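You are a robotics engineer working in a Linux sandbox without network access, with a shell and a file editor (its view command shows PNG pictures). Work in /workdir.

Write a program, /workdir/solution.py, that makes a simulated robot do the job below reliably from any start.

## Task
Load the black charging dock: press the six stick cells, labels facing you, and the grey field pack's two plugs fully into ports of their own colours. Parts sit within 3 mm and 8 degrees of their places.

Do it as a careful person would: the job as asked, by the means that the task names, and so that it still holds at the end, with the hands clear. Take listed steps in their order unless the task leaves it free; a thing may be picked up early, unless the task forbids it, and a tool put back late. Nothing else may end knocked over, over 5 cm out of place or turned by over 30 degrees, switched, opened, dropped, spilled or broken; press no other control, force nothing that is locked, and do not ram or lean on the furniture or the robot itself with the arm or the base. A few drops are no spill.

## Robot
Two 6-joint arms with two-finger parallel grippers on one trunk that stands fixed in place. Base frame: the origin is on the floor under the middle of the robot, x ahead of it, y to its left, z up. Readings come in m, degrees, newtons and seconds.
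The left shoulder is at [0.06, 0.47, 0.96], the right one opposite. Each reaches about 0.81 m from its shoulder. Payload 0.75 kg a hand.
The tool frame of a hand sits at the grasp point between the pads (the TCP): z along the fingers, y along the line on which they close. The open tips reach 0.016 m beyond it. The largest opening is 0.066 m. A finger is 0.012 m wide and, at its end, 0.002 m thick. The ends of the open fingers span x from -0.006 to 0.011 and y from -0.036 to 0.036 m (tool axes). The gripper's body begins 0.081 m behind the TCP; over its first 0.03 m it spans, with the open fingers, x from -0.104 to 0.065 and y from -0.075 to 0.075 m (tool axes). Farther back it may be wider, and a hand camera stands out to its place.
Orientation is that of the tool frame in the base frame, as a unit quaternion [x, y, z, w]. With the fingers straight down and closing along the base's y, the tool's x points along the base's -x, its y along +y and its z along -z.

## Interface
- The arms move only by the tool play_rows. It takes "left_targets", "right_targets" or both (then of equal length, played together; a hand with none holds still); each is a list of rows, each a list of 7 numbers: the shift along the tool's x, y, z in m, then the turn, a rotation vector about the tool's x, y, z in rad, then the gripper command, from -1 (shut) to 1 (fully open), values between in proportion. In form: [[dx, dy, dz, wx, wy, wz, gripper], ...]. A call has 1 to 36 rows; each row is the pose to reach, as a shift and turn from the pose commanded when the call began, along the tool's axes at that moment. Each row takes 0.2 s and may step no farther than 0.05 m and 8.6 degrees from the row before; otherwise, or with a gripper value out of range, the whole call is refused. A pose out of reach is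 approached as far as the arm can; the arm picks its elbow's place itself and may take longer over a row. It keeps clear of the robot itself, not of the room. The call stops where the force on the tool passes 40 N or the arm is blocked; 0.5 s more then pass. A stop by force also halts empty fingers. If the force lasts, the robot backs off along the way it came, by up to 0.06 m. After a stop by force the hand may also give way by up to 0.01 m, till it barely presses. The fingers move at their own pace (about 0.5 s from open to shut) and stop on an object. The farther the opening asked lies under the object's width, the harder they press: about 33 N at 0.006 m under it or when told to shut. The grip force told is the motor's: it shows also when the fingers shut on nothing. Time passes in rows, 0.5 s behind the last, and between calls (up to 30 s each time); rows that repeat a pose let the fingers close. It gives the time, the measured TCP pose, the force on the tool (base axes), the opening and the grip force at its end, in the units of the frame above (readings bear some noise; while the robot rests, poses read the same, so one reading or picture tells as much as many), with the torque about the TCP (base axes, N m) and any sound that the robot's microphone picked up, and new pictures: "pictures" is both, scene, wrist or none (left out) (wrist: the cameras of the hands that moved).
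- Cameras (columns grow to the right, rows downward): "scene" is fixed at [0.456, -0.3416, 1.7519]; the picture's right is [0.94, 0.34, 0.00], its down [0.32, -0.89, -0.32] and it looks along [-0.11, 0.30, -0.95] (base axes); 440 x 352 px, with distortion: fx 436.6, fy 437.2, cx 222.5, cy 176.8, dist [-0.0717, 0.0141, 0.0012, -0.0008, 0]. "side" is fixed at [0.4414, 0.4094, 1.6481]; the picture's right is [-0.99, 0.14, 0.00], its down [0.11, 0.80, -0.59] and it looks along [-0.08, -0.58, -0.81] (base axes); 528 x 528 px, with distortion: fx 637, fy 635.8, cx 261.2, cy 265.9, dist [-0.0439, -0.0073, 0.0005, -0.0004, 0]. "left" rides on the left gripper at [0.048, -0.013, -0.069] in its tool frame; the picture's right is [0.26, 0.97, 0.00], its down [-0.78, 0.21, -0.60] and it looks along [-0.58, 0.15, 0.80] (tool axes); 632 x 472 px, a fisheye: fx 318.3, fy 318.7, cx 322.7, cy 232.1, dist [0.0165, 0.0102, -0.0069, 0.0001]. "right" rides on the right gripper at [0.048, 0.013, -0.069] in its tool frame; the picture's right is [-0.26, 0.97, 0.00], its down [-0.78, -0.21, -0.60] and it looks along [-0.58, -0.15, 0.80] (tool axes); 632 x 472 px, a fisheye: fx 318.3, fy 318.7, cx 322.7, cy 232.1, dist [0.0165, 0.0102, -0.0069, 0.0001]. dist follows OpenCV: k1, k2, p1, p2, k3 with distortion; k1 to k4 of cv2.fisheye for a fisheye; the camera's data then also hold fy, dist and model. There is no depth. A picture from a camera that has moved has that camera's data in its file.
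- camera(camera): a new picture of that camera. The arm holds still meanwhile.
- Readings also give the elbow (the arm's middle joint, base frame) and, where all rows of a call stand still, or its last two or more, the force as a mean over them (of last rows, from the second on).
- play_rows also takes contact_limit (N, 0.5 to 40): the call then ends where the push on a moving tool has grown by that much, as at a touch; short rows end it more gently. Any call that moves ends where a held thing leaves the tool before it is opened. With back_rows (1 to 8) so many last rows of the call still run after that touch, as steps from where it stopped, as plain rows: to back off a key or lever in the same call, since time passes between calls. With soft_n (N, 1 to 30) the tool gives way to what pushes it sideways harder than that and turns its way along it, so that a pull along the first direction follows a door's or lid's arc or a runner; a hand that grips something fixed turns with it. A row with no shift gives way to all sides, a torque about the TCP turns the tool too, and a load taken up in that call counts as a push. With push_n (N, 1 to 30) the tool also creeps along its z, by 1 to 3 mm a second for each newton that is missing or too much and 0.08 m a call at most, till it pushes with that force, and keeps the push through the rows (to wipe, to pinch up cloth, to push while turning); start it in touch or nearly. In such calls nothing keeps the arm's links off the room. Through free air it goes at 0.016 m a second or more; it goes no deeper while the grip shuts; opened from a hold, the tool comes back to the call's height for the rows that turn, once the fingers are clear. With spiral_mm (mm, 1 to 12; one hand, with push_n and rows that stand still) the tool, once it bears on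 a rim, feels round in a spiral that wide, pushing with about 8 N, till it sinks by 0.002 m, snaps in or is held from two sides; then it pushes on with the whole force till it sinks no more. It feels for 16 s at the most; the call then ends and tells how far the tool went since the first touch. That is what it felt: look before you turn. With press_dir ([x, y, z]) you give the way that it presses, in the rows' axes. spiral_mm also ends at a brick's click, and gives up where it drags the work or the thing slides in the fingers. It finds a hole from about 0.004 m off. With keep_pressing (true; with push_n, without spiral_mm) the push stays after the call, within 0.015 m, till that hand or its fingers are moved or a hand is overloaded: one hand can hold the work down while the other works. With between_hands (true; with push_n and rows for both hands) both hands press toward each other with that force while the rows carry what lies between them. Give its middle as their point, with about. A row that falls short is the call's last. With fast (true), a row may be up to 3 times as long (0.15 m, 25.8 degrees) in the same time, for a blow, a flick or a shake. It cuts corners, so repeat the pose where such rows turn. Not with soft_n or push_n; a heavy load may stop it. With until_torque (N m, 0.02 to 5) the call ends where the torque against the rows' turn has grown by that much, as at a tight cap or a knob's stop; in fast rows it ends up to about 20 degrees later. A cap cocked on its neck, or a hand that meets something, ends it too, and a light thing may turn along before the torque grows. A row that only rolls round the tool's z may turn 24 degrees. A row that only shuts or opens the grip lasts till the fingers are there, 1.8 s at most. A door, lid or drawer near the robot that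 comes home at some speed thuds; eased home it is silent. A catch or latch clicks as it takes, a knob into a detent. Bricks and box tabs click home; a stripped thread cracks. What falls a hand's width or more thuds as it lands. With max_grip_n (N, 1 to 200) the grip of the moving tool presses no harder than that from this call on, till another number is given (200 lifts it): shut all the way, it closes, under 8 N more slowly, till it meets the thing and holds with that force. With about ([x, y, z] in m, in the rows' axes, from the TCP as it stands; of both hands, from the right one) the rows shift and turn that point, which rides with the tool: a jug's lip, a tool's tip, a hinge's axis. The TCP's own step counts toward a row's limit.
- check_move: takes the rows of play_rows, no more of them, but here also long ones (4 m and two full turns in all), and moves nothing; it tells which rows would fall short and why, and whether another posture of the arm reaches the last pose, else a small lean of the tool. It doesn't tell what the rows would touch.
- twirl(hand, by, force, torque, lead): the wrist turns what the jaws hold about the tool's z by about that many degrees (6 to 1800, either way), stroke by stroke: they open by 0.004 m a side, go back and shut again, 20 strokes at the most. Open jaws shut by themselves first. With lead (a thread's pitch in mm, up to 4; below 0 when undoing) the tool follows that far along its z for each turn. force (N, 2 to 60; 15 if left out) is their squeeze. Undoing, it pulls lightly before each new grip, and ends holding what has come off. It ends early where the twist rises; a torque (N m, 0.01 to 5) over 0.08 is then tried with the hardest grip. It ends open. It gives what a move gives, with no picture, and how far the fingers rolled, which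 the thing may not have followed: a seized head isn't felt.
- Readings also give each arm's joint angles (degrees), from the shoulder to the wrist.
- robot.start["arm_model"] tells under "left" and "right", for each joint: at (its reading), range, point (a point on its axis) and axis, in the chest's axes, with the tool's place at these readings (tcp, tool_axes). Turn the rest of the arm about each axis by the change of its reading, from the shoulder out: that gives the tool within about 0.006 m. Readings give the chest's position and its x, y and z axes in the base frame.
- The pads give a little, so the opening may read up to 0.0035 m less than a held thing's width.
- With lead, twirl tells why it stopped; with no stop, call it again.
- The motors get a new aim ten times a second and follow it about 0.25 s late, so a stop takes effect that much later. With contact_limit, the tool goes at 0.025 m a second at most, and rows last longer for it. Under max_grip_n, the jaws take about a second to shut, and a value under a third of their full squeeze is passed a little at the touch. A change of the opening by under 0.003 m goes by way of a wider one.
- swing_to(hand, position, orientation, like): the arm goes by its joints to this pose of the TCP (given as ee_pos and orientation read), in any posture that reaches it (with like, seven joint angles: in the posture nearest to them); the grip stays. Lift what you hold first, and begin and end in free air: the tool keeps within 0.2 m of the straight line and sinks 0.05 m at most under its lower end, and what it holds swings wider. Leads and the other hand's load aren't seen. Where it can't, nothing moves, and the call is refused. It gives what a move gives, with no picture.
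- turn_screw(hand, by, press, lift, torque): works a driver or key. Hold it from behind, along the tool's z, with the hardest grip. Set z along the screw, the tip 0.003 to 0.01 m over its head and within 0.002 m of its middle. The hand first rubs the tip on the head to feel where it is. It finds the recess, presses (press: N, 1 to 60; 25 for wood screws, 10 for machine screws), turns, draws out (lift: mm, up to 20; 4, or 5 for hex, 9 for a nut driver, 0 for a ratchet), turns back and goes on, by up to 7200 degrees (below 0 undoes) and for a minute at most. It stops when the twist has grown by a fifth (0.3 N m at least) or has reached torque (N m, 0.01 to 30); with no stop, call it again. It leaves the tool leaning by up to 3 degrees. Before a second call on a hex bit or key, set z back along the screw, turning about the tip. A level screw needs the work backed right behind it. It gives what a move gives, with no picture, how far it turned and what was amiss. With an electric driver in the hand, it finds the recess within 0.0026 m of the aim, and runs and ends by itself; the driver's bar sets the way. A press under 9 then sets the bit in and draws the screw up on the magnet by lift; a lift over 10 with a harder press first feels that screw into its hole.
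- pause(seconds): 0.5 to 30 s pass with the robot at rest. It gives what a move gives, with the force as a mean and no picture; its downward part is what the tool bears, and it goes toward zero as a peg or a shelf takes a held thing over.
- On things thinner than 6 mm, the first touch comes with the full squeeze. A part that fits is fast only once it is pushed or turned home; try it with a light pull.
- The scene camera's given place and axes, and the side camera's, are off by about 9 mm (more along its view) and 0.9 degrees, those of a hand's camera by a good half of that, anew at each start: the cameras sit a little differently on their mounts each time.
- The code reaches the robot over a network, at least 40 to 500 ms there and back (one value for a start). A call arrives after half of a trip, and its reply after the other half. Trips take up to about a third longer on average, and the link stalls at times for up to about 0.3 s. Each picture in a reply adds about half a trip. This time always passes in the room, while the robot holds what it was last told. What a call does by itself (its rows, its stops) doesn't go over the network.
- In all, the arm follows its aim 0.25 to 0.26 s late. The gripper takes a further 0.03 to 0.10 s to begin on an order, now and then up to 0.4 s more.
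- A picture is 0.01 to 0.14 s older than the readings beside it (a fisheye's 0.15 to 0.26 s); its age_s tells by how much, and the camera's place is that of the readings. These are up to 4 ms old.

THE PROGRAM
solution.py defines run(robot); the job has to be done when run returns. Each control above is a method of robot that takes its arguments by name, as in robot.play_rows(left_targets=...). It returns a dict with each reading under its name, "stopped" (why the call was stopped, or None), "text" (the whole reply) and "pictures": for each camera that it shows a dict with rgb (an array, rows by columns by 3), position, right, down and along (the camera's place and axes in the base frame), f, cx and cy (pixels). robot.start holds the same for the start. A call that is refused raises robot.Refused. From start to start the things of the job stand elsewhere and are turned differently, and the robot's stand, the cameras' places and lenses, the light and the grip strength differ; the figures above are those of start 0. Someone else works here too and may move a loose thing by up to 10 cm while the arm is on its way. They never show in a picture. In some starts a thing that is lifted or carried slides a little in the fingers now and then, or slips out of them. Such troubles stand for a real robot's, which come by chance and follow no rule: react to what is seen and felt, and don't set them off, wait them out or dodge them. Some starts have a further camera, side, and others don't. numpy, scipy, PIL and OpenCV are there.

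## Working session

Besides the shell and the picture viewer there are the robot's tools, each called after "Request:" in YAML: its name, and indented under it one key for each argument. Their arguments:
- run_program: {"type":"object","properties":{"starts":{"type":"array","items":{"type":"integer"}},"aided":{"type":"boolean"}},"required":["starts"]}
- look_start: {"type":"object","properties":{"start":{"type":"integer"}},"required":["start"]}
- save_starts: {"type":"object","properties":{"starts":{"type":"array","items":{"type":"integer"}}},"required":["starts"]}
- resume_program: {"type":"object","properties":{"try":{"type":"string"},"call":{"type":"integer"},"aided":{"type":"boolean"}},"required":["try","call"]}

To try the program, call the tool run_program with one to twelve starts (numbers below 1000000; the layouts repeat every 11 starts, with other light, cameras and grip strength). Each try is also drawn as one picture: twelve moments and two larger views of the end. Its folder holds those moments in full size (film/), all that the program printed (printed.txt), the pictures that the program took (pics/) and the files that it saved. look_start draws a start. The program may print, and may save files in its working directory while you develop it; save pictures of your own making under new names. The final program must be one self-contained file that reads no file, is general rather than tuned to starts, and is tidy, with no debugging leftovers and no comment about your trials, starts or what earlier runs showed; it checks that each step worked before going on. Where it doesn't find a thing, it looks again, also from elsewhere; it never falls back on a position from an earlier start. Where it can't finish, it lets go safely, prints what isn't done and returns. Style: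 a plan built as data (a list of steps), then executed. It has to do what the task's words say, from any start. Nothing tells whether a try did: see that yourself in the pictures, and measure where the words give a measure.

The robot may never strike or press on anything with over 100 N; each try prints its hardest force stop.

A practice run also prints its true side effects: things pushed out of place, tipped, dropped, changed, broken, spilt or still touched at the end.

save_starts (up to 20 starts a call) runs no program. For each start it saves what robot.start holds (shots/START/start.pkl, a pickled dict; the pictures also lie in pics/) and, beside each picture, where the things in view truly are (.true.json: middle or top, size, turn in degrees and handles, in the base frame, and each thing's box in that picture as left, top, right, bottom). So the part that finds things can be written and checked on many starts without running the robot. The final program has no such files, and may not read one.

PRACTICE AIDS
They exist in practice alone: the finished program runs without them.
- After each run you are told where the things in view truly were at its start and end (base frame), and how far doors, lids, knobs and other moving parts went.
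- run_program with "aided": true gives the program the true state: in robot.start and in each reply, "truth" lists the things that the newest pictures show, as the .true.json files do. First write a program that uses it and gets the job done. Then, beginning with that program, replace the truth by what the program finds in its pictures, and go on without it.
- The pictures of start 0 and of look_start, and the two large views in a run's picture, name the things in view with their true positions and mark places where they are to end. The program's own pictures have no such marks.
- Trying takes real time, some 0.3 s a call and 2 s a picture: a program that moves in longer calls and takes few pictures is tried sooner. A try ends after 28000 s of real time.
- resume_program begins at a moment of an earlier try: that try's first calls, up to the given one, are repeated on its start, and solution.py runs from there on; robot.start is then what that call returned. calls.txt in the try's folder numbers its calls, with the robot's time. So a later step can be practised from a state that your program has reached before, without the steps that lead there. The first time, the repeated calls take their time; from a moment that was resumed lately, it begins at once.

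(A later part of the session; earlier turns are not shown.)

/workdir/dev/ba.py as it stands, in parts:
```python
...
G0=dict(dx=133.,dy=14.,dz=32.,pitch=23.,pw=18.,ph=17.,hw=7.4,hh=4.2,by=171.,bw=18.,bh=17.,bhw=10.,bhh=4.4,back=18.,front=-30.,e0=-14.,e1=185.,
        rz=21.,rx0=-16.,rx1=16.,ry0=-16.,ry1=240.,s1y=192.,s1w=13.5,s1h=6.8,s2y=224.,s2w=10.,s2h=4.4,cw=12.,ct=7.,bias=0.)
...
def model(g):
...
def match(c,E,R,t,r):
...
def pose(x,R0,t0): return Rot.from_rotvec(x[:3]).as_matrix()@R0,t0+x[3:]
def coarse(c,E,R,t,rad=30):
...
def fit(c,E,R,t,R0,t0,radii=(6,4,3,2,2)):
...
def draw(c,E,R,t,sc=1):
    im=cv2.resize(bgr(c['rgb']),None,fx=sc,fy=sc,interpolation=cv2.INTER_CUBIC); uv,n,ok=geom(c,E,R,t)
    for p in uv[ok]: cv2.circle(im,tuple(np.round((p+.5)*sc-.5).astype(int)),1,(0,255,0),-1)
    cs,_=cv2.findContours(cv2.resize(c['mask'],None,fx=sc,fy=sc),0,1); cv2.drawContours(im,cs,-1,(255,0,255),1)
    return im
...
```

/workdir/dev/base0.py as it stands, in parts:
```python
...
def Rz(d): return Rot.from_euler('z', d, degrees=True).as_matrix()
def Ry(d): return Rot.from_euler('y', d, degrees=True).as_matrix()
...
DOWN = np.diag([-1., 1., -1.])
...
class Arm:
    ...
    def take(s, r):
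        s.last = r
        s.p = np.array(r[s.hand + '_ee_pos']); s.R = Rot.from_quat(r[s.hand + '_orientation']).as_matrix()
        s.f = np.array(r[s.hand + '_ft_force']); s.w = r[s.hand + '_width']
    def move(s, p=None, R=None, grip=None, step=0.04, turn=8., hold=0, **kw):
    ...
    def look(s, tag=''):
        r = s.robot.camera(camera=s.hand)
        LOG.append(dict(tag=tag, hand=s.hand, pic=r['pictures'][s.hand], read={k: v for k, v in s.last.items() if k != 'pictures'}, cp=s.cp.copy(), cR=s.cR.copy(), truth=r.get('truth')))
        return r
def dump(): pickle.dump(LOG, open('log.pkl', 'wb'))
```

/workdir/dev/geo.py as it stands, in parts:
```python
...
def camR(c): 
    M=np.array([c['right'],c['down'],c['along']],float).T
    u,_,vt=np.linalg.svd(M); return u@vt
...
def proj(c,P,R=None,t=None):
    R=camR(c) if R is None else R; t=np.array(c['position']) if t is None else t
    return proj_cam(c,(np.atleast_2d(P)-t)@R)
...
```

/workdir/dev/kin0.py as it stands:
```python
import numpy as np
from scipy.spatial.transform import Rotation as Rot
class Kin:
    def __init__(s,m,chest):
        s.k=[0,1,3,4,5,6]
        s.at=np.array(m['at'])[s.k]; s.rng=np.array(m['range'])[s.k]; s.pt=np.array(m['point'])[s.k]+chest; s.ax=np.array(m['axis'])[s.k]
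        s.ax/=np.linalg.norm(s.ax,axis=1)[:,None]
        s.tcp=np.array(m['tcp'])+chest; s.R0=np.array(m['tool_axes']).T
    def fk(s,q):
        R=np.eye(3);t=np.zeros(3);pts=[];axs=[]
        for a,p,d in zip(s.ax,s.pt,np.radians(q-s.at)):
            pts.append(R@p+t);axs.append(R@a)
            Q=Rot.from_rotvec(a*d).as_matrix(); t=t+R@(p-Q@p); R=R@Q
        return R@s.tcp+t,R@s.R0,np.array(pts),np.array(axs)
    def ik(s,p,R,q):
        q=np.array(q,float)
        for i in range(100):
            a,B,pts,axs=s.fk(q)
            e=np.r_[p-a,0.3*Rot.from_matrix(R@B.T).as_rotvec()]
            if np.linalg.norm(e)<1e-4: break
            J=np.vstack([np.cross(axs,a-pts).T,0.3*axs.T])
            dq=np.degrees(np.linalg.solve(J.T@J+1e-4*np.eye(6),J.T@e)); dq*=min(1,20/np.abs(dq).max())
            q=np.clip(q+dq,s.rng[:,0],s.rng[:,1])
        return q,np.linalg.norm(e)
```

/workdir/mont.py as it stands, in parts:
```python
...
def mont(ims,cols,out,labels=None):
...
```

View /workdir/v/a.png

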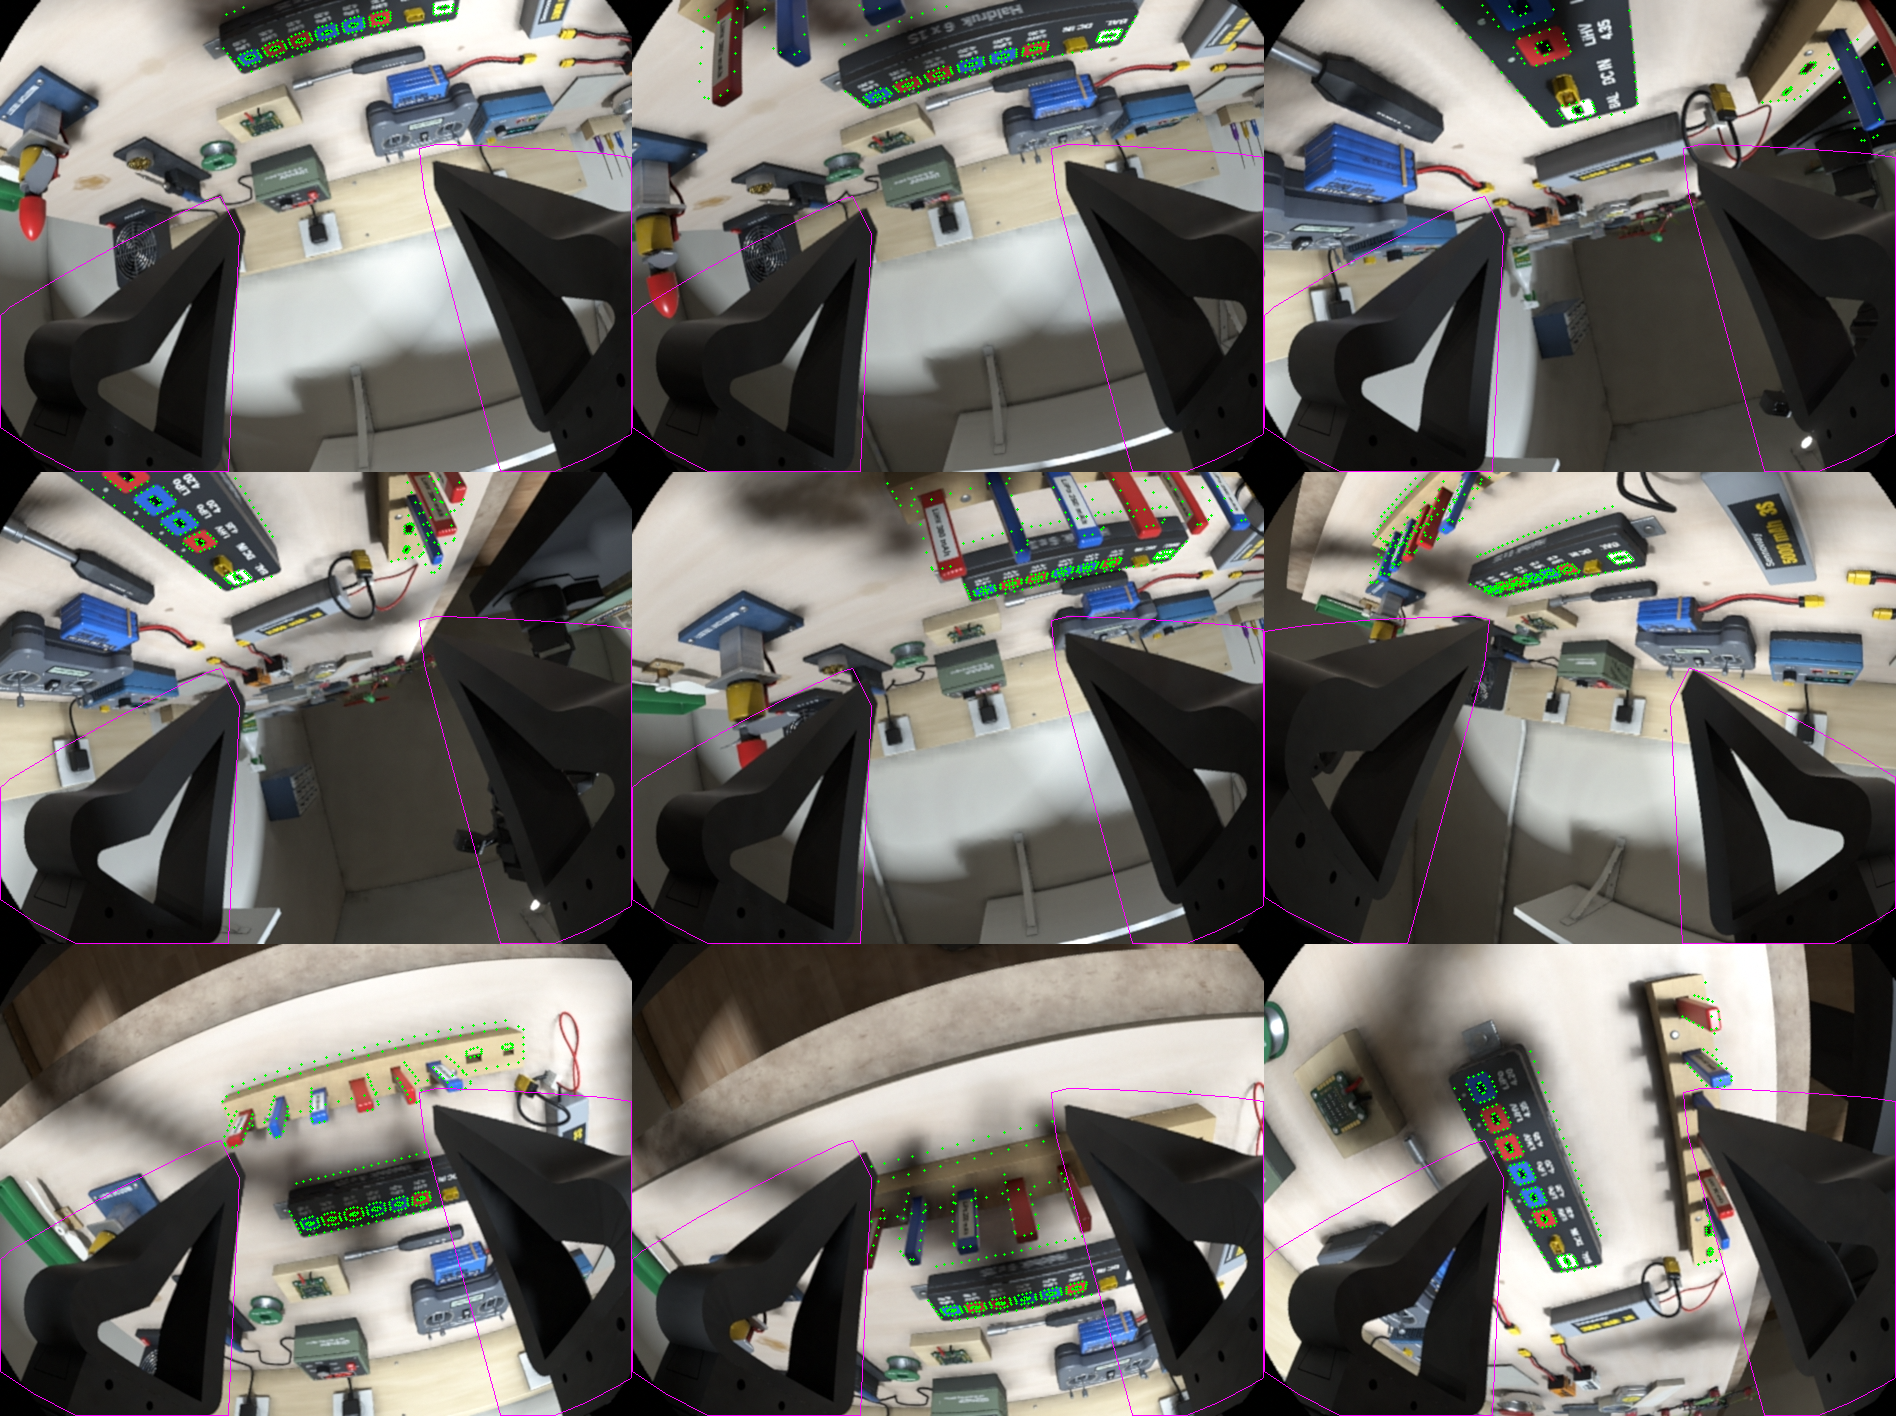

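```bash
cd /workdir; cat > dev/ba2.py <<'E'
from ba import *
from scipy.sparse import lil_matrix
out=pickle.load(open('v/ba0.pkl','rb'))
g=dict(G0); g.update(dz=26,rz=24,dx=135)
keys=[k for k in g if k not in('bias',)]
V=[[e['pic'],R,t,camR(e['pic']),np.array(e['pic']['position'])] for e,R,t in out]
for v in V:
    E=model(g); v[1]=coarse(v[0],E,v[3],v[4],24); v[1],v[2]=fit(v[0],E,v[1],v[4],v[3],v[4],(8,6))[:2]
for it,r in enumerate((10,10,8,8,6,6,5,4,4,3,3,2,2,2)):
    E=model(g); dE=[(model({**g,k:g[k]+.01})[:,:3]-E[:,:3])/.01 for k in keys]
    M=[match(v[0],E,v[1],v[2],r) for v in V]
    for gn in range(4):
        E=model(g); K=len(keys); n_=K+6*len(V); H=np.zeros((n_,n_)); b=np.zeros(n_); es=[]
        for j,(v,(idx,q,n,w)) in enumerate(zip(V,M)):
            f=lambda P,R,t:((proj(v[0],P,R,t)-q)*n).sum(1)
            P=E[idx,:3]; e=f(P,v[1],v[2]); J=np.zeros((len(e),n_))
            for i in range(K): J[:,i]=(f(P+dE[i][idx]*.01,v[1],v[2])-e)/.01
            for i in range(6):
                x=np.zeros(6); x[i]=1e-5; J[:,K+6*j+i]=(f(P,*pose(x,v[1],v[2]))-e)/1e-5
            s=0.15*r; W=1/(s*s+e*e); H+=J.T@(J*W[:,None]); b+=J.T@(W*e); es.append(e)
            sl=slice(K+6*j,K+6*j+6); pw=1/np.array([.05]*3+[.01]*3)**2
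            H[sl,sl]+=np.diag(pw); b[sl]+=pw*np.r_[Rot.from_matrix(v[1]@v[3].T).as_rotvec(),v[2]-v[4]]
        H[:K,:K]+=np.eye(K)*.05
        d=-np.linalg.solve(H,b)
        for i,k in enumerate(keys): g[k]+=d[i]
        for j,v in enumerate(V): v[1],v[2]=pose(d[K+6*j:K+6*j+6],v[1],v[2])
    if it in(3,7):
        E=model(g)
        for v in V:
            a=fit(v[0],E,coarse(v[0],E,v[3],v[4],24),v[4],v[3],v[4],(8,6,4,3,2)); c=fit(v[0],E,v[1],v[2],v[3],v[4],(4,3,2))
            v[1],v[2]=(a if a[2]>c[2] else c)[:2]
    print(r,np.median(np.abs(np.concatenate(es))))
print({k:round(float(v),2) for k,v in g.items()})
E=model(g); ims=[]
for (e,_,_),v in zip(out,V):
    R,t,n,N,m=fit(v[0],E,v[1],v[2],v[3],v[4],(2,))
    print(e['tag'],n,N,round(m,2),np.degrees(Rot.from_matrix(R@v[3].T).as_rotvec()),(t-v[4])*1e3); ims.append(draw(v[0],E,R,t))
pickle.dump((g,[(e,v[1],v[2]) for (e,_,_),v in zip(out,V)]),open('v/ba1.pkl','wb')); mont([ims[i] for i in (1,7,13,14,18,25)],3,'v/a.png')
E
cd /workdir; PYTHONPATH=dev timeout 500 python3 dev/ba2.py
```

```text
Traceback (most recent call last):
  File "/workdir/dev/ba2.py", line 1, in <module>
    from ba import *
  File "/workdir/dev/ba.py", line 2, in <module>
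    from geo import *; from mont import mont
    ^^^^^^^^^^^^^^^^^
  File "/workdir/dev/geo.py", line 1, in <module>
    import numpy as np, cv2, pickle, json, glob
ModuleNotFoundError: No module named 'cv2'
```

View /workdir/v/a.png

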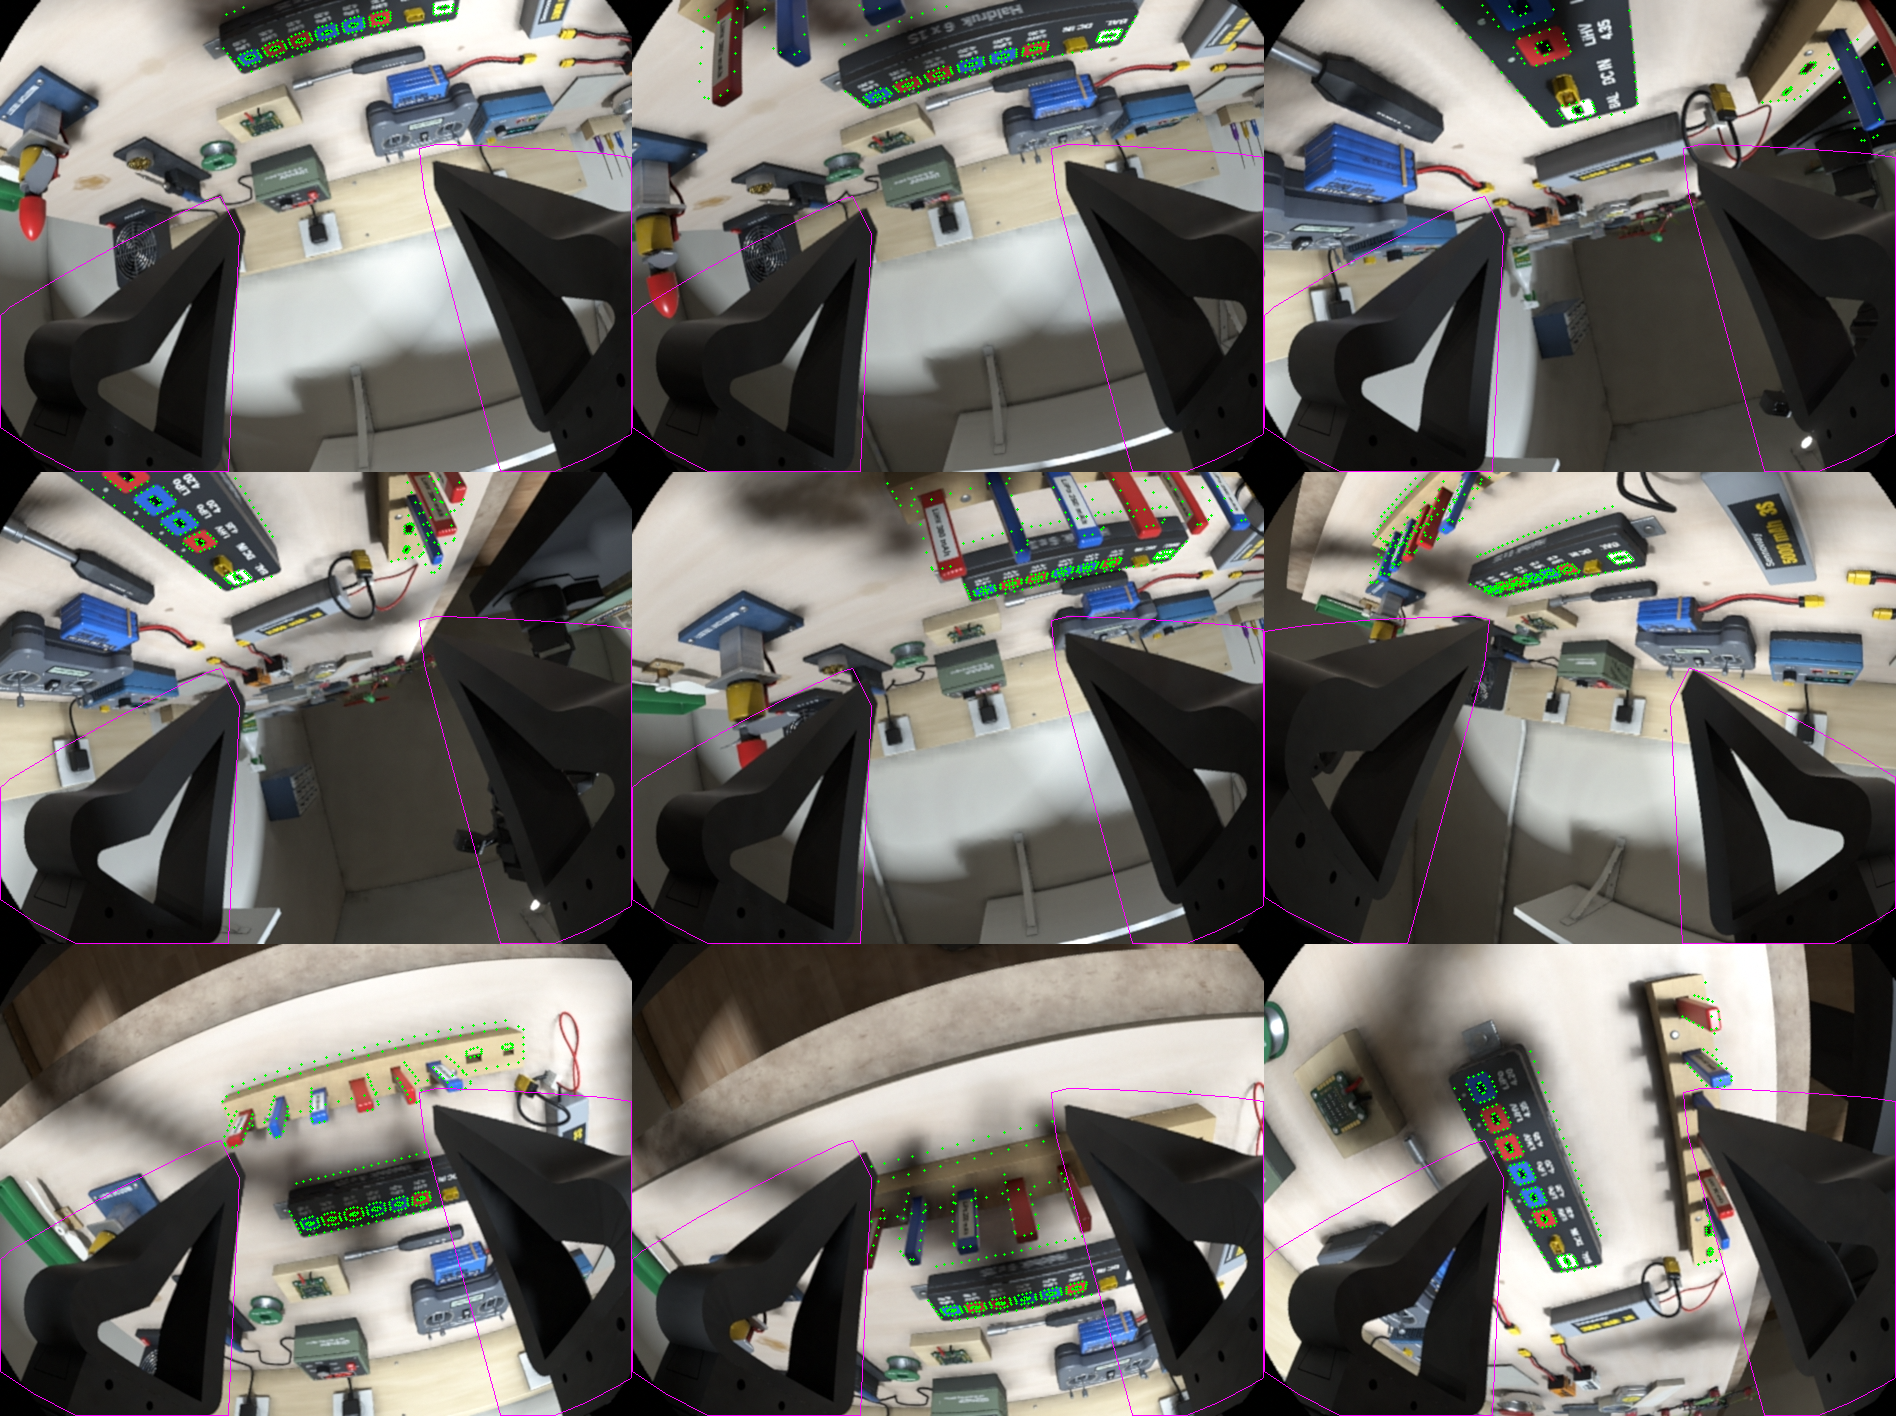

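```bash
cd /workdir; time timeout 500 python3 dev/ba2.py
```

```text
10 0.18900129819926043
10 0.18293125692048604
8 0.17567274725184118
8 0.17144694008582023
6 0.16040397409157334
6 0.16110048623474782
5 0.154925136135968
4 0.14777828101242274
4 0.1454605976681639
3 0.13748258106709071
3 0.13887601475366135
2 0.12209960613178233
2 0.12337313270262094
2 0.12237426692252866
{'dx': 136.53, 'dy': 13.71, 'dz': 23.22, 'pitch': 24.1, 'pw': 19.36, 'ph': 16.42, 'hw': 7.89, 'hh': 4.74, 'by': 180.63, 'bw': 19.84, 'bh': 16.63, 'bhw': 10.69, 'bhh': 4.6, 'back': 19.27, 'front': -31.88, 'e0': -15.39, 'e1': 195.3, 'rz': 23.35, 'rx0': -15.85, 'rx1': 16.28, 'ry0': -18.12, 'ry1': 246.3, 's1y': 196.42, 's1w': 14.14, 's1h': 6.91, 's2y': 230.41, 's2w': 10.49, 's2h': 4.52, 'cw': 10.82, 'ct': 5.9, 'bias': 0.0}
a 186 200 0.1 [ 1.43  0.11 -0.8 ] [-8.86 -1.45 -2.54]
a2 212 254 0.13 [ 1.62  0.94 -0.54] [-6.94 -1.91 -1.93]
c 146 159 0.09 [ 1.3  -0.13 -0.89] [-8.1  -1.6  -2.42]
f 174 211 0.13 [ 1.25  0.12 -1.26] [-4.18 -6.57 -3.47]
g 121 144 0.14 [ 0.91  0.84 -0.97] [ 1.76 -7.32 -3.15]
h 90 164 0.22 [ 0.6   1.   -0.97] [ 1.26 -7.45 -2.99]
i 194 221 0.09 [ 0.64  0.83 -1.1 ] [ 1.83 -7.45 -1.56]
j 250 323 0.13 [ 1.48  0.58 -0.73] [-7.4  -1.79 -2.28]
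k 129 239 0.15 [ 1.41  0.52 -0.87] [-7.69 -1.64 -2.62]
r 265 364 0.14 [ 2.66  0.12 -1.07] [-4.   -0.2  -0.45]
s 247 314 0.17 [ 3.25  1.17 -0.7 ] [ -4.73   1.92 -10.59]
t 201 269 0.15 [ 2.88  0.34 -0.87] [-4.67  2.01 -5.35]
w 118 131 0.15 [ 1.55 -2.11 -0.09] [-1.71 -6.27  2.58]
a 304 373 0.11 [ 0.86  0.35 -0.89] [-6.62 -2.64  4.69]
b 212 275 0.14 [ 0.91  0.51 -1.04] [-6.1  -2.    5.48]
c 227 285 0.11 [ 0.95 -0.01 -0.92] [-7.16 -2.82  4.67]
e 132 159 0.09 [ 0.86  0.11 -1.05] [-6.64 -2.62  4.04]
f 183 221 0.09 [ 0.85  0.28 -0.89] [-6.17 -2.22  4.05]
h 257 288 0.1 [ 0.77  0.29 -0.95] [ 2.29 -7.64  2.69]
i 211 239 0.1 [ 0.68  0.29 -1.29] [ 2.07 -7.08  2.56]
j 197 241 0.13 [ 0.73  0.1  -0.97] [ 0.6  -7.47  2.58]
k 218 276 0.1 [ 0.88  0.36 -0.88] [ 2.3  -7.73  3.04]
l 149 233 0.14 [ 0.65  0.25 -1.07] [ 1.97 -6.43  4.13]
n 79 115 0.13 [4.46 0.43 1.5 ] [-3.77 -5.48 -4.54]
o 44 61 0.15 [ 1.58 -2.4   0.05] [ 0.1  -4.99  5.19]
p 251 300 0.15 [ 2.86 -0.56  0.25] [-0.54 -0.14  4.69]
real	0m35.836s
user	0m39.787s
sys	0m0.820s
```

```bash
cd /workdir
cat > dev/t3.py <<'E'
from geo import *; from kin0 import *
np.set_printoptions(precision=2,suppress=True,linewidth=160)
s=pickle.load(open('shots/0/start.pkl','rb'))
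L=pickle.load(open('runs/004_start0/log.pkl','rb'))
for e in L:
    h=e['hand']; K=Kin(s['arm_model'][h],np.array(s['chest position'])); r=e['read']
    q=np.array(r[h+'_joint angles'])[K.k]; p,R,pts,axs=K.fk(q); pm=np.array(r[h+'_ee_pos']); Rm=Rot.from_quat(r[h+'_orientation']).as_matrix()
    qm,_=K.ik(pm,Rm,q); qc,_=K.ik(e['cp'],e['cR'],q)
    J=np.vstack([np.cross(axs,p-pts).T,axs.T]); tau=J.T@np.r_[r[h+'_ft_force'],r[h+'_torque']]
    c=e['pic']; Cc=Rm.T@(np.array(c['position'])-pm)
    print(e['tag'].ljust(2),(p-pm)*1e3,'qc-qm',qc-qm,'tau',tau,Cc*1e3)
E
python3 dev/t3.py
```

```text
a  [-0.13 -0.14  0.14] qc-qm [-0.01  0.27  0.74 -0.47 -0.65  0.32] tau [-0.33 -1.22 -0.68 -0.25  0.24  0.02] [ 47.64  12.85 -69.12]
a2 [-0.61  0.56  0.9 ] qc-qm [ 0.19  0.56  0.61 -0.59 -0.26  0.57] tau [ 0.28 -1.59 -1.66 -0.47 -0.18  0.04] [ 47.89  12.97 -69.46]
b  [-0.24  0.34 -0.45] qc-qm [-0.06  0.45 -0.45 -0.22 -0.3  -0.03] tau [-1.6  -0.14  2.92  0.41  2.39 -0.02] [ 47.72  12.73 -68.96]
c  [ 0.1  -0.16  0.7 ] qc-qm [-0.04  0.41 -0.41 -0.21  0.36 -0.06] tau [-1.07  1.06  3.86  0.56  2.48 -0.  ] [ 47.52  12.77 -69.09]
d  [ 0.02 -0.06 -0.75] qc-qm [ 0.19  0.45 -0.45 -0.35  0.14  0.43] tau [-1.87 -0.17  2.66  0.45  2.35 -0.01] [ 47.58  13.05 -68.96]
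e  [-0.08  0.51  0.2 ] qc-qm [-0.1  -1.89  0.08 -0.21 -0.04 -0.28] tau [ 1.66  0.96 -2.45 -0.23 -1.94  0.08] [ 47.52  13.03 -68.88]
f  [-0.08  0.15  0.61] qc-qm [-0.04 -1.38 -0.3  -0.27 -0.27  0.07] tau [ 0.57  2.55  2.55 -0.12  0.97 -0.02] [ 47.52  12.55 -69.23]
g  [-0.38  0.17  0.68] qc-qm [-0.05  0.12 -0.15  0.05 -0.03 -0.07] tau [ 3.51  0.75  3.34 -0.17  3.7   0.  ] [ 47.62  12.46 -69.04]
h  [ 0.28 -0.03  0.37] qc-qm [ 0.07  0.03  0.06  0.35 -0.39 -0.66] tau [ 2.79  0.47  2.6  -0.31  3.45 -0.05] [ 47.69  12.16 -68.94]
i  [-0.28 -0.01  0.49] qc-qm [ 0.01 -2.15  0.62 -0.22  0.02  0.21] tau [-1.83  0.86 -2.65  0.41 -2.9  -0.01] [ 47.56  12.4  -69.29]
j  [-0.14  0.55  0.28] qc-qm [ 0.09  0.64 -0.46 -0.26  0.14  0.15] tau [-1.63 -0.2   2.28  0.44  1.38  0.03] [ 47.62  13.13 -69.19]
k  [ 0.17 -0.16 -0.1 ] qc-qm [ 0.06  0.35  0.27 -0.27 -0.02  0.01] tau [ 0.   -0.7  -0.96 -0.22  0.02  0.07] [ 47.34  13.26 -69.1 ]
l  [-0.18 -0.14  0.01] qc-qm [-0.04  0.43 -0.12 -0.22 -0.03 -0.22] tau [-0.47 -0.53  1.5   0.3   0.72 -0.03] [ 47.54  12.94 -69.14]
m  [-0.06 -0.05  0.53] qc-qm [-0.05  0.36  0.   -0.5  -0.19  0.22] tau [-0.99 -0.18  1.99  0.36  0.92 -0.06] [ 47.61  12.91 -69.23]
n  [-0.28 -0.17  0.23] qc-qm [-0.04 -1.68 -0.26  0.06 -0.01 -0.29] tau [-0.24  2.87  2.16  0.61 -0.16  0.01] [ 47.42  12.78 -69.33]
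o  [-0.02  0.19  0.34] qc-qm [-0.13  0.38 -0.34 -0.19 -0.29  0.02] tau [-1.23  0.03  2.98  0.5   1.89 -0.  ] [ 47.68  13.03 -69.03]
p  [ 0.12 -0.51 -0.09] qc-qm [-0.24  0.29 -0.26 -0.24 -0.05 -0.05] tau [-1.16  0.71  3.52  0.52  1.92 -0.02] [ 47.53  12.83 -69.22]
q  [0.3  0.15 0.41] qc-qm [ 0.11 -1.62  0.76 -0.13  0.09 -0.03] tau [ 1.19  0.54 -2.42 -0.36 -1.95  0.01] [ 47.53  13.16 -69.24]
r  [0.01 0.17 0.69] qc-qm [ 0.06  1.21 -0.39 -0.32 -0.38 -0.04] tau [ 0.16 -1.37 -0.29  0.07  0.25  0.03] [ 47.8  -12.61 -70.16]
s  [-0.11  0.04  0.18] qc-qm [ 0.04  0.75 -1.14 -0.49  0.09  0.25] tau [ 3.2  -0.07  1.83  0.28  3.31 -0.  ] [ 46.63 -12.73 -70.47]
t  [0.01 0.04 0.29] qc-qm [ 0.18  0.01  0.83 -0.08 -0.49 -0.61] tau [1.95 0.37 1.52 0.18 2.8  0.02] [ 47.75 -12.99 -70.  ]
u  [0.18 0.36 0.69] qc-qm [ 0.26 -2.09  0.53 -0.79 -0.73  0.58] tau [-1.08  0.78 -2.75 -0.02 -1.77  0.03] [ 47.76 -12.46 -69.83]
v  [-0.53 -0.47 -0.52] qc-qm [ 0.15  0.61 -0.22 -0.62  0.06  0.26] tau [-2.01  0.5   2.81  0.4   2.92  0.05] [ 47.55 -12.22 -69.74]
w  [-0.21 -0.14  0.53] qc-qm [ 0.18 -1.74  0.49 -0.7  -0.39  0.29] tau [ 1.71  1.27 -2.43 -0.38 -2.12  0.06] [ 47.86 -12.12 -69.23]
x  [ 0.41 -0.1   0.35] qc-qm [ 0.01 -1.41  0.1  -0.43  0.03 -0.07] tau [ 0.34  2.83 -0.86  0.06 -0.54  0.14] [ 47.61 -12.43 -69.77]
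y  [-0.06 -0.11  0.5 ] qc-qm [-10.93   3.77  -8.85 -73.47 -40.56  49.07] tau [ 1.39  2.43 -0.92 -0.03 -0.5  -0.04] [ 47.76 -12.74 -70.03]
z  [0.01 0.29 0.34] qc-qm [ -13.37   22.83  -47.97   70.72   79.17 -120.38] tau [ 0.28  2.32  0.14  0.02 -0.2   0.01] [ 47.82 -12.47 -69.81]
```

```bash
cd /workdir; cat > dev/e3.py <<'E'
def tilt(az,t): return Rz(az)@Ry(-t)@DOWN
def run(robot):
    cells=[t['centre'] for t in robot.start['truth'] if t['name']=='stick cell']
    O=np.array([cells[0][0],min(c[1] for c in cells),0.868]); print(O,len(cells))
    A={h:Arm(robot,h) for h in('left','right')}
    K={h:Kin(robot.start['arm_model'][h],np.array(robot.start['chest position'])) for h in A}
    def sync(a,p,R):
        r=robot.swing_to(hand=a.hand,position=list(map(float,p)),orientation=list(map(float,Rot.from_matrix(R).as_quat())))
        a.take(r); a.cp,a.cR=np.array(p,float),R.copy(); print('swing',r['time_s'],r['stopped'],(a.p-a.cp)*1e3)
    sync(A['left'],[0.3,0.35,1.15],DOWN); sync(A['right'],[0.3,-0.3,1.15],DOWN)
    ID=[]
    rng=np.random.default_rng(1)
    for h,s in(('right',1),('left',-1)):
        a=A[h];k=K[h]
        if h=='right':
            p=O+[0.12,0.05,0.14]; R=tilt(0,45); a.move(p,R,hold=1)
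            q0,_=k.ik(p,R,k.at)
            for j,(st,n) in enumerate(((0.1,5),(0.4,6),(0.2,6),(0.25,5),(0.25,5),(0.25,5))):
                seq=list(range(1,n+1))+list(range(n-1,-n-1,-1))+list(range(-n+1,1))
                for m in seq:
                    q=q0.copy(); q[j]+=st*m; pp,RR,_,_=k.fk(q); r=a.move(pp,RR)
                    ID.append((j,q,{x:v for x,v in r.items() if x not in('pictures','truth','text')}))
            for i in range(3):
                r=robot.pause(seconds=2); print('pause',r[h+'_ee_pos'])
        for az,t,x,y,z in((0,10,-.03,.1,.2),(0,30,-.03,.1,.16),(0,45,-.02,.04,.12),(0,45,-.02,.14,.12),(0,45,.1,.15,.11),(0,45,.11,.06,.11),(45,40,.08,.1,.13),(90,45,.1,.1,.13),(90,30,.04,.1,.15),(90,45,.02,.1,.13),(45,20,0,.1,.14),(-40,25,0,.14,.15),(0,45,-.02,.14,.12)):
            p=O+[x,y if s>0 else .1+y*.8,z]; R=tilt(s*az,t); q,e=k.ik(p,R,k.at)
            if e>1e-3 or q[2]<20 or q[4]<12: print('skip',h,az,t); continue
            a.move(p,R,hold=1); a.look('%d_%d'%(az,t))
        a.move([0.3,-.35*s,1.15],DOWN)
    dump(); pickle.dump((ID,O,{x:v for x,v in robot.start.items()}),open('id.pkl','wb'))
E
cat dev/base0.py dev/kin0.py dev/e3.py > solution.py
```

```text
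(no output)
```

Request:
run_program:
  starts: [2,4,7,12]
  aided: true

```text
start 2: the program ran to its end; ended at 181 s after 184 calls; force stops 0; side effects: none; picture: runs/005_start2/film.png
truly, at the start (base frame, m): stick cell middle [0.335, 0.006, 0.906], turned 90.0 degrees; stick cell middle [0.335, 0.07, 0.906], turned -90.0 degrees; stick cell middle [0.335, -0.026, 0.906], turned -90.0 degrees; stick cell middle [0.335, -0.09, 0.906], turned -90.0 degrees; stick cell middle [0.335, 0.038, 0.906], turned 0.0 degrees; stick cell middle [0.335, -0.058, 0.906], turned 0.0 degrees; field pack plug middle [0.216, 0.1, 0.862], turned 79.0 degrees; balance plug middle [0.377, 0.163, 0.879], turned -135.0 degrees; field pack lead middle [0.32, 0.135, 0.889]; balance lead middle [0.36, 0.172, 0.889]; spinner middle [0.41, -0.295, 0.998], turned -90.0 degrees; cracked airscrew middle [0.41, -0.295, 0.971], turned -65.0 degrees; field pack middle [0.466, 0.217, 0.882], turned -150.0 degrees; nut driver middle [0.555, 0.02, 0.877], turned 180.0 degrees; speed controller board middle [0.59, -0.11, 0.882], turned -90.0 degrees; flight battery middle [0.615, 0.091, 0.883], turned 91.0 degrees
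truly, at the end (base frame, m): stick cell middle [0.335, 0.006, 0.906], turned 90.0 degrees; stick cell middle [0.335, 0.07, 0.906], turned -90.0 degrees; stick cell middle [0.335, -0.026, 0.906], turned -90.0 degrees; stick cell middle [0.335, -0.09, 0.906], turned -90.0 degrees; stick cell middle [0.335, 0.038, 0.906], turned 0.0 degrees; stick cell middle [0.335, -0.058, 0.906], turned 0.0 degrees; field pack plug middle [0.216, 0.1, 0.862], turned 79.0 degrees; balance plug middle [0.377, 0.163, 0.879], turned -135.0 degrees; spinner middle [0.41, -0.295, 0.998], turned -90.0 degrees; cracked airscrew middle [0.41, -0.295, 0.971], turned -65.0 degrees; new airscrew middle [0.4, -0.43, 0.89], turned 0.0 degrees; balance lead middle [0.36, 0.172, 0.889]; field pack lead middle [0.32, 0.135, 0.889]; field pack middle [0.466, 0.217, 0.882], turned -150.0 degrees; scrap tray middle [0.405, -0.527, 0.88], turned -90.0 degrees; white battery plug middle [0.557, 0.31, 0.872], turned 179.0 degrees
[ 0.335 -0.09   0.868] 6
swing 1.5 None [ 5.2 -3.6 -5.9]
swing 2.8 None [ 4.   5.1 -7.4]
pause [0.4547, -0.0401, 0.9946]
pause [0.4547, -0.0402, 0.9945]
pause [0.4547, -0.0402, 0.9944]
skip right 0 10
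skip right -40 25

start 4: the program ran to its end; ended at 229 s after 186 calls; force stops 0; side effects: none; picture: runs/005_start4/film.png
truly, at the start (base frame, m): stick cell middle [0.385, -0.044, 0.906], turned 90.0 degrees; stick cell middle [0.385, 0.02, 0.906], turned -90.0 degrees; stick cell middle [0.385, -0.076, 0.906], turned -90.0 degrees; stick cell middle [0.385, -0.14, 0.906], turned -90.0 degrees; stick cell middle [0.385, -0.012, 0.906], turned 0.0 degrees; stick cell middle [0.385, -0.108, 0.906], turned 0.0 degrees; field pack plug middle [0.425, 0.114, 0.883], turned -75.0 degrees; balance plug middle [0.423, 0.147, 0.879], turned -143.0 degrees; spinner middle [0.46, -0.345, 0.998], turned -90.0 degrees; balance lead middle [0.404, 0.169, 0.89]; field pack lead middle [0.436, 0.116, 0.893]; cracked airscrew middle [0.46, -0.345, 0.971], turned -65.0 degrees; field pack middle [0.515, 0.18, 0.882], turned -164.0 degrees; speed controller board middle [0.64, -0.16, 0.882], turned -90.0 degrees; new airscrew middle [0.45, -0.48, 0.89], turned 0.0 degrees; nut driver middle [0.605, -0.03, 0.877], turned 180.0 degrees
truly, at the end (base frame, m): stick cell middle [0.385, -0.044, 0.906], turned 90.0 degrees; stick cell middle [0.385, 0.02, 0.906], turned -90.0 degrees; stick cell middle [0.385, -0.076, 0.906], turned -90.0 degrees; stick cell middle [0.385, -0.14, 0.906], turned -90.0 degrees; stick cell middle [0.385, -0.012, 0.906], turned 0.0 degrees; stick cell middle [0.385, -0.108, 0.906], turned 0.0 degrees; field pack plug middle [0.425, 0.114, 0.883], turned -75.0 degrees; balance plug middle [0.423, 0.147, 0.879], turned -143.0 degrees; spinner middle [0.46, -0.345, 0.998], turned -90.0 degrees; cracked airscrew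 middle [0.46, -0.345, 0.971], turned -65.0 degrees; new airscrew middle [0.45, -0.48, 0.89], turned 0.0 degrees; balance lead middle [0.404, 0.169, 0.89]; field pack lead middle [0.436, 0.116, 0.893]; field pack middle [0.515, 0.18, 0.882], turned -164.0 degrees; scrap tray middle [0.455, -0.577, 0.88], turned -90.0 degrees; brass wool ball middle [0.62, -0.34, 0.888], turned -90.0 degrees
truly, parts that move: pitch stick turns from 0 (shut) to 27 (open) degrees: -0 at the start, -0 to -0 on the way, -0 at the end
[ 0.385 -0.14   0.868] 6
swing 1.6 None [ 4.8 -4.2 -6.4]
swing 3.1 None [ 5.   5.7 -8.1]
pause [0.5046, -0.0896, 0.9948]
pause [0.5046, -0.0896, 0.9946]
pause [0.5047, -0.0898, 0.9944]
skip right -40 25

start 7: the program ran to its end; ended at 178 s after 184 calls; force stops 0; side effects: none; picture: runs/005_start7/film.png
truly, at the start (base frame, m): stick cell middle [0.335, 0.006, 0.906], turned 90.0 degrees; stick cell middle [0.335, 0.07, 0.906], turned -90.0 degrees; stick cell middle [0.335, -0.026, 0.906], turned -90.0 degrees; stick cell middle [0.335, -0.09, 0.906], turned -90.0 degrees; stick cell middle [0.335, 0.038, 0.906], turned 0.0 degrees; stick cell middle [0.335, -0.058, 0.906], turned 0.0 degrees; field pack plug middle [0.374, 0.164, 0.882], turned 17.0 degrees; balance plug middle [0.293, 0.112, 0.88], turned -102.0 degrees; balance lead middle [0.324, 0.171, 0.887]; field pack lead middle [0.386, 0.179, 0.897]; spinner middle [0.41, -0.295, 0.998], turned -90.0 degrees; cracked airscrew middle [0.41, -0.295, 0.971], turned -65.0 degrees; field pack middle [0.465, 0.208, 0.882], turned 177.0 degrees; nut driver middle [0.555, 0.02, 0.877], turned 180.0 degrees; speed controller board middle [0.59, -0.11, 0.882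], turned -90.0 degrees; white battery plug middle [0.557, 0.309, 0.872], turned 179.0 degrees
truly, at the end (base frame, m): stick cell middle [0.335, 0.006, 0.906], turned 90.0 degrees; stick cell middle [0.335, 0.07, 0.906], turned -90.0 degrees; stick cell middle [0.335, -0.026, 0.906], turned -90.0 degrees; stick cell middle [0.335, -0.09, 0.906], turned -90.0 degrees; stick cell middle [0.335, 0.038, 0.906], turned 0.0 degrees; stick cell middle [0.335, -0.058, 0.906], turned 0.0 degrees; field pack plug middle [0.374, 0.164, 0.882], turned 17.0 degrees; balance plug middle [0.293, 0.112, 0.88], turned -102.0 degrees; spinner middle [0.41, -0.295, 0.998], turned -90.0 degrees; cracked airscrew middle [0.41, -0.295, 0.971], turned -65.0 degrees; new airscrew middle [0.4, -0.43, 0.89], turned 0.0 degrees; field pack lead middle [0.386, 0.179, 0.897]; balance lead middle [0.324, 0.171, 0.887]; scrap tray middle [0.405, -0.527, 0.88], turned -90.0 degrees; field pack middle [0.465, 0.208, 0.882], turned 177.0 degrees; white battery minus lead middle [0.559, 0.383, 0.872]
[ 0.335 -0.09   0.868] 6
swing 1.5 None [ 5.  -4.1 -7.4]
swing 2.8 None [ 4.8  4.6 -6.8]
pause [0.4545, -0.0402, 0.9944]
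pause [0.4544, -0.0402, 0.9944]
pause [0.4543, -0.0402, 0.9944]
skip right 0 10
skip right -40 25

start 12: the program ran to its end; ended at 160 s after 174 calls; force stops 0; side effects: none; picture: runs/005_start12/film.png
truly, at the start (base frame, m): stick cell middle [0.385, 0.056, 0.906], turned 90.0 degrees; stick cell middle [0.385, 0.12, 0.906], turned -90.0 degrees; stick cell middle [0.385, 0.024, 0.906], turned -90.0 degrees; stick cell middle [0.385, -0.04, 0.906], turned -90.0 degrees; stick cell middle [0.385, 0.088, 0.906], turned 0.0 degrees; stick cell middle [0.385, -0.008, 0.906], turned 0.0 degrees; field pack plug middle [0.423, 0.214, 0.882], turned 56.0 degrees; balance plug middle [0.453, 0.204, 0.879], turned -34.0 degrees; spinner middle [0.46, -0.245, 0.998], turned -90.0 degrees; cracked airscrew middle [0.46, -0.245, 0.971], turned -65.0 degrees; field pack lead middle [0.411, 0.203, 0.897]; balance lead middle [0.411, 0.226, 0.907]; field pack middle [0.504, 0.227, 0.882], turned 167.0 degrees; new airscrew middle [0.45, -0.38, 0.89], turned 0.0 degrees; nut driver middle [0.605, 0.07, 0.877], turned 180.0 degrees; brass wool ball middle [0.62, -0.24, 0.888], turned -90.0 degrees
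truly, at the end (base frame, m): stick cell middle [0.385, 0.056, 0.906], turned 90.0 degrees; stick cell middle [0.385, 0.12, 0.906], turned -90.0 degrees; stick cell middle [0.385, 0.024, 0.906], turned -90.0 degrees; stick cell middle [0.385, -0.04, 0.906], turned -90.0 degrees; stick cell middle [0.385, 0.088, 0.906], turned 0.0 degrees; stick cell middle [0.385, -0.008, 0.906], turned 0.0 degrees; field pack plug middle [0.423, 0.214, 0.882], turned 56.0 degrees; balance plug middle [0.453, 0.204, 0.879], turned -34.0 degrees; spinner middle [0.46, -0.245, 0.998], turned -90.0 degrees; cracked airscrew middle [0.46, -0.245, 0.971], turned -65.0 degrees; balance lead middle [0.411, 0.226, 0.907]; new airscrew middle [0.45, -0.38, 0.89], turned 0.0 degrees; field pack lead middle [0.411, 0.203, 0.897]; scrap tray middle [0.455, -0.477, 0.88], turned -90.0 degrees; field pack middle [0.504, 0.227, 0.882], turned 167.0 degrees; white battery plug middle [0.607, 0.359, 0.872], turned 179.0 degrees
[ 0.385 -0.04   0.868] 6
swing 1.4 None [ 4.5 -4.1 -6.1]
swing 2.7 None [ 4.9  5.4 -7.9]
pause [0.5037, 0.0106, 0.9887]
pause [0.504, 0.0106, 0.9889]
pause [0.5041, 0.0106, 0.9892]
skip right 0 10
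skip right 0 30
skip right 0 45
skip right 0 45
skip right 90 30
skip right -40 25
skip right 0 45
```

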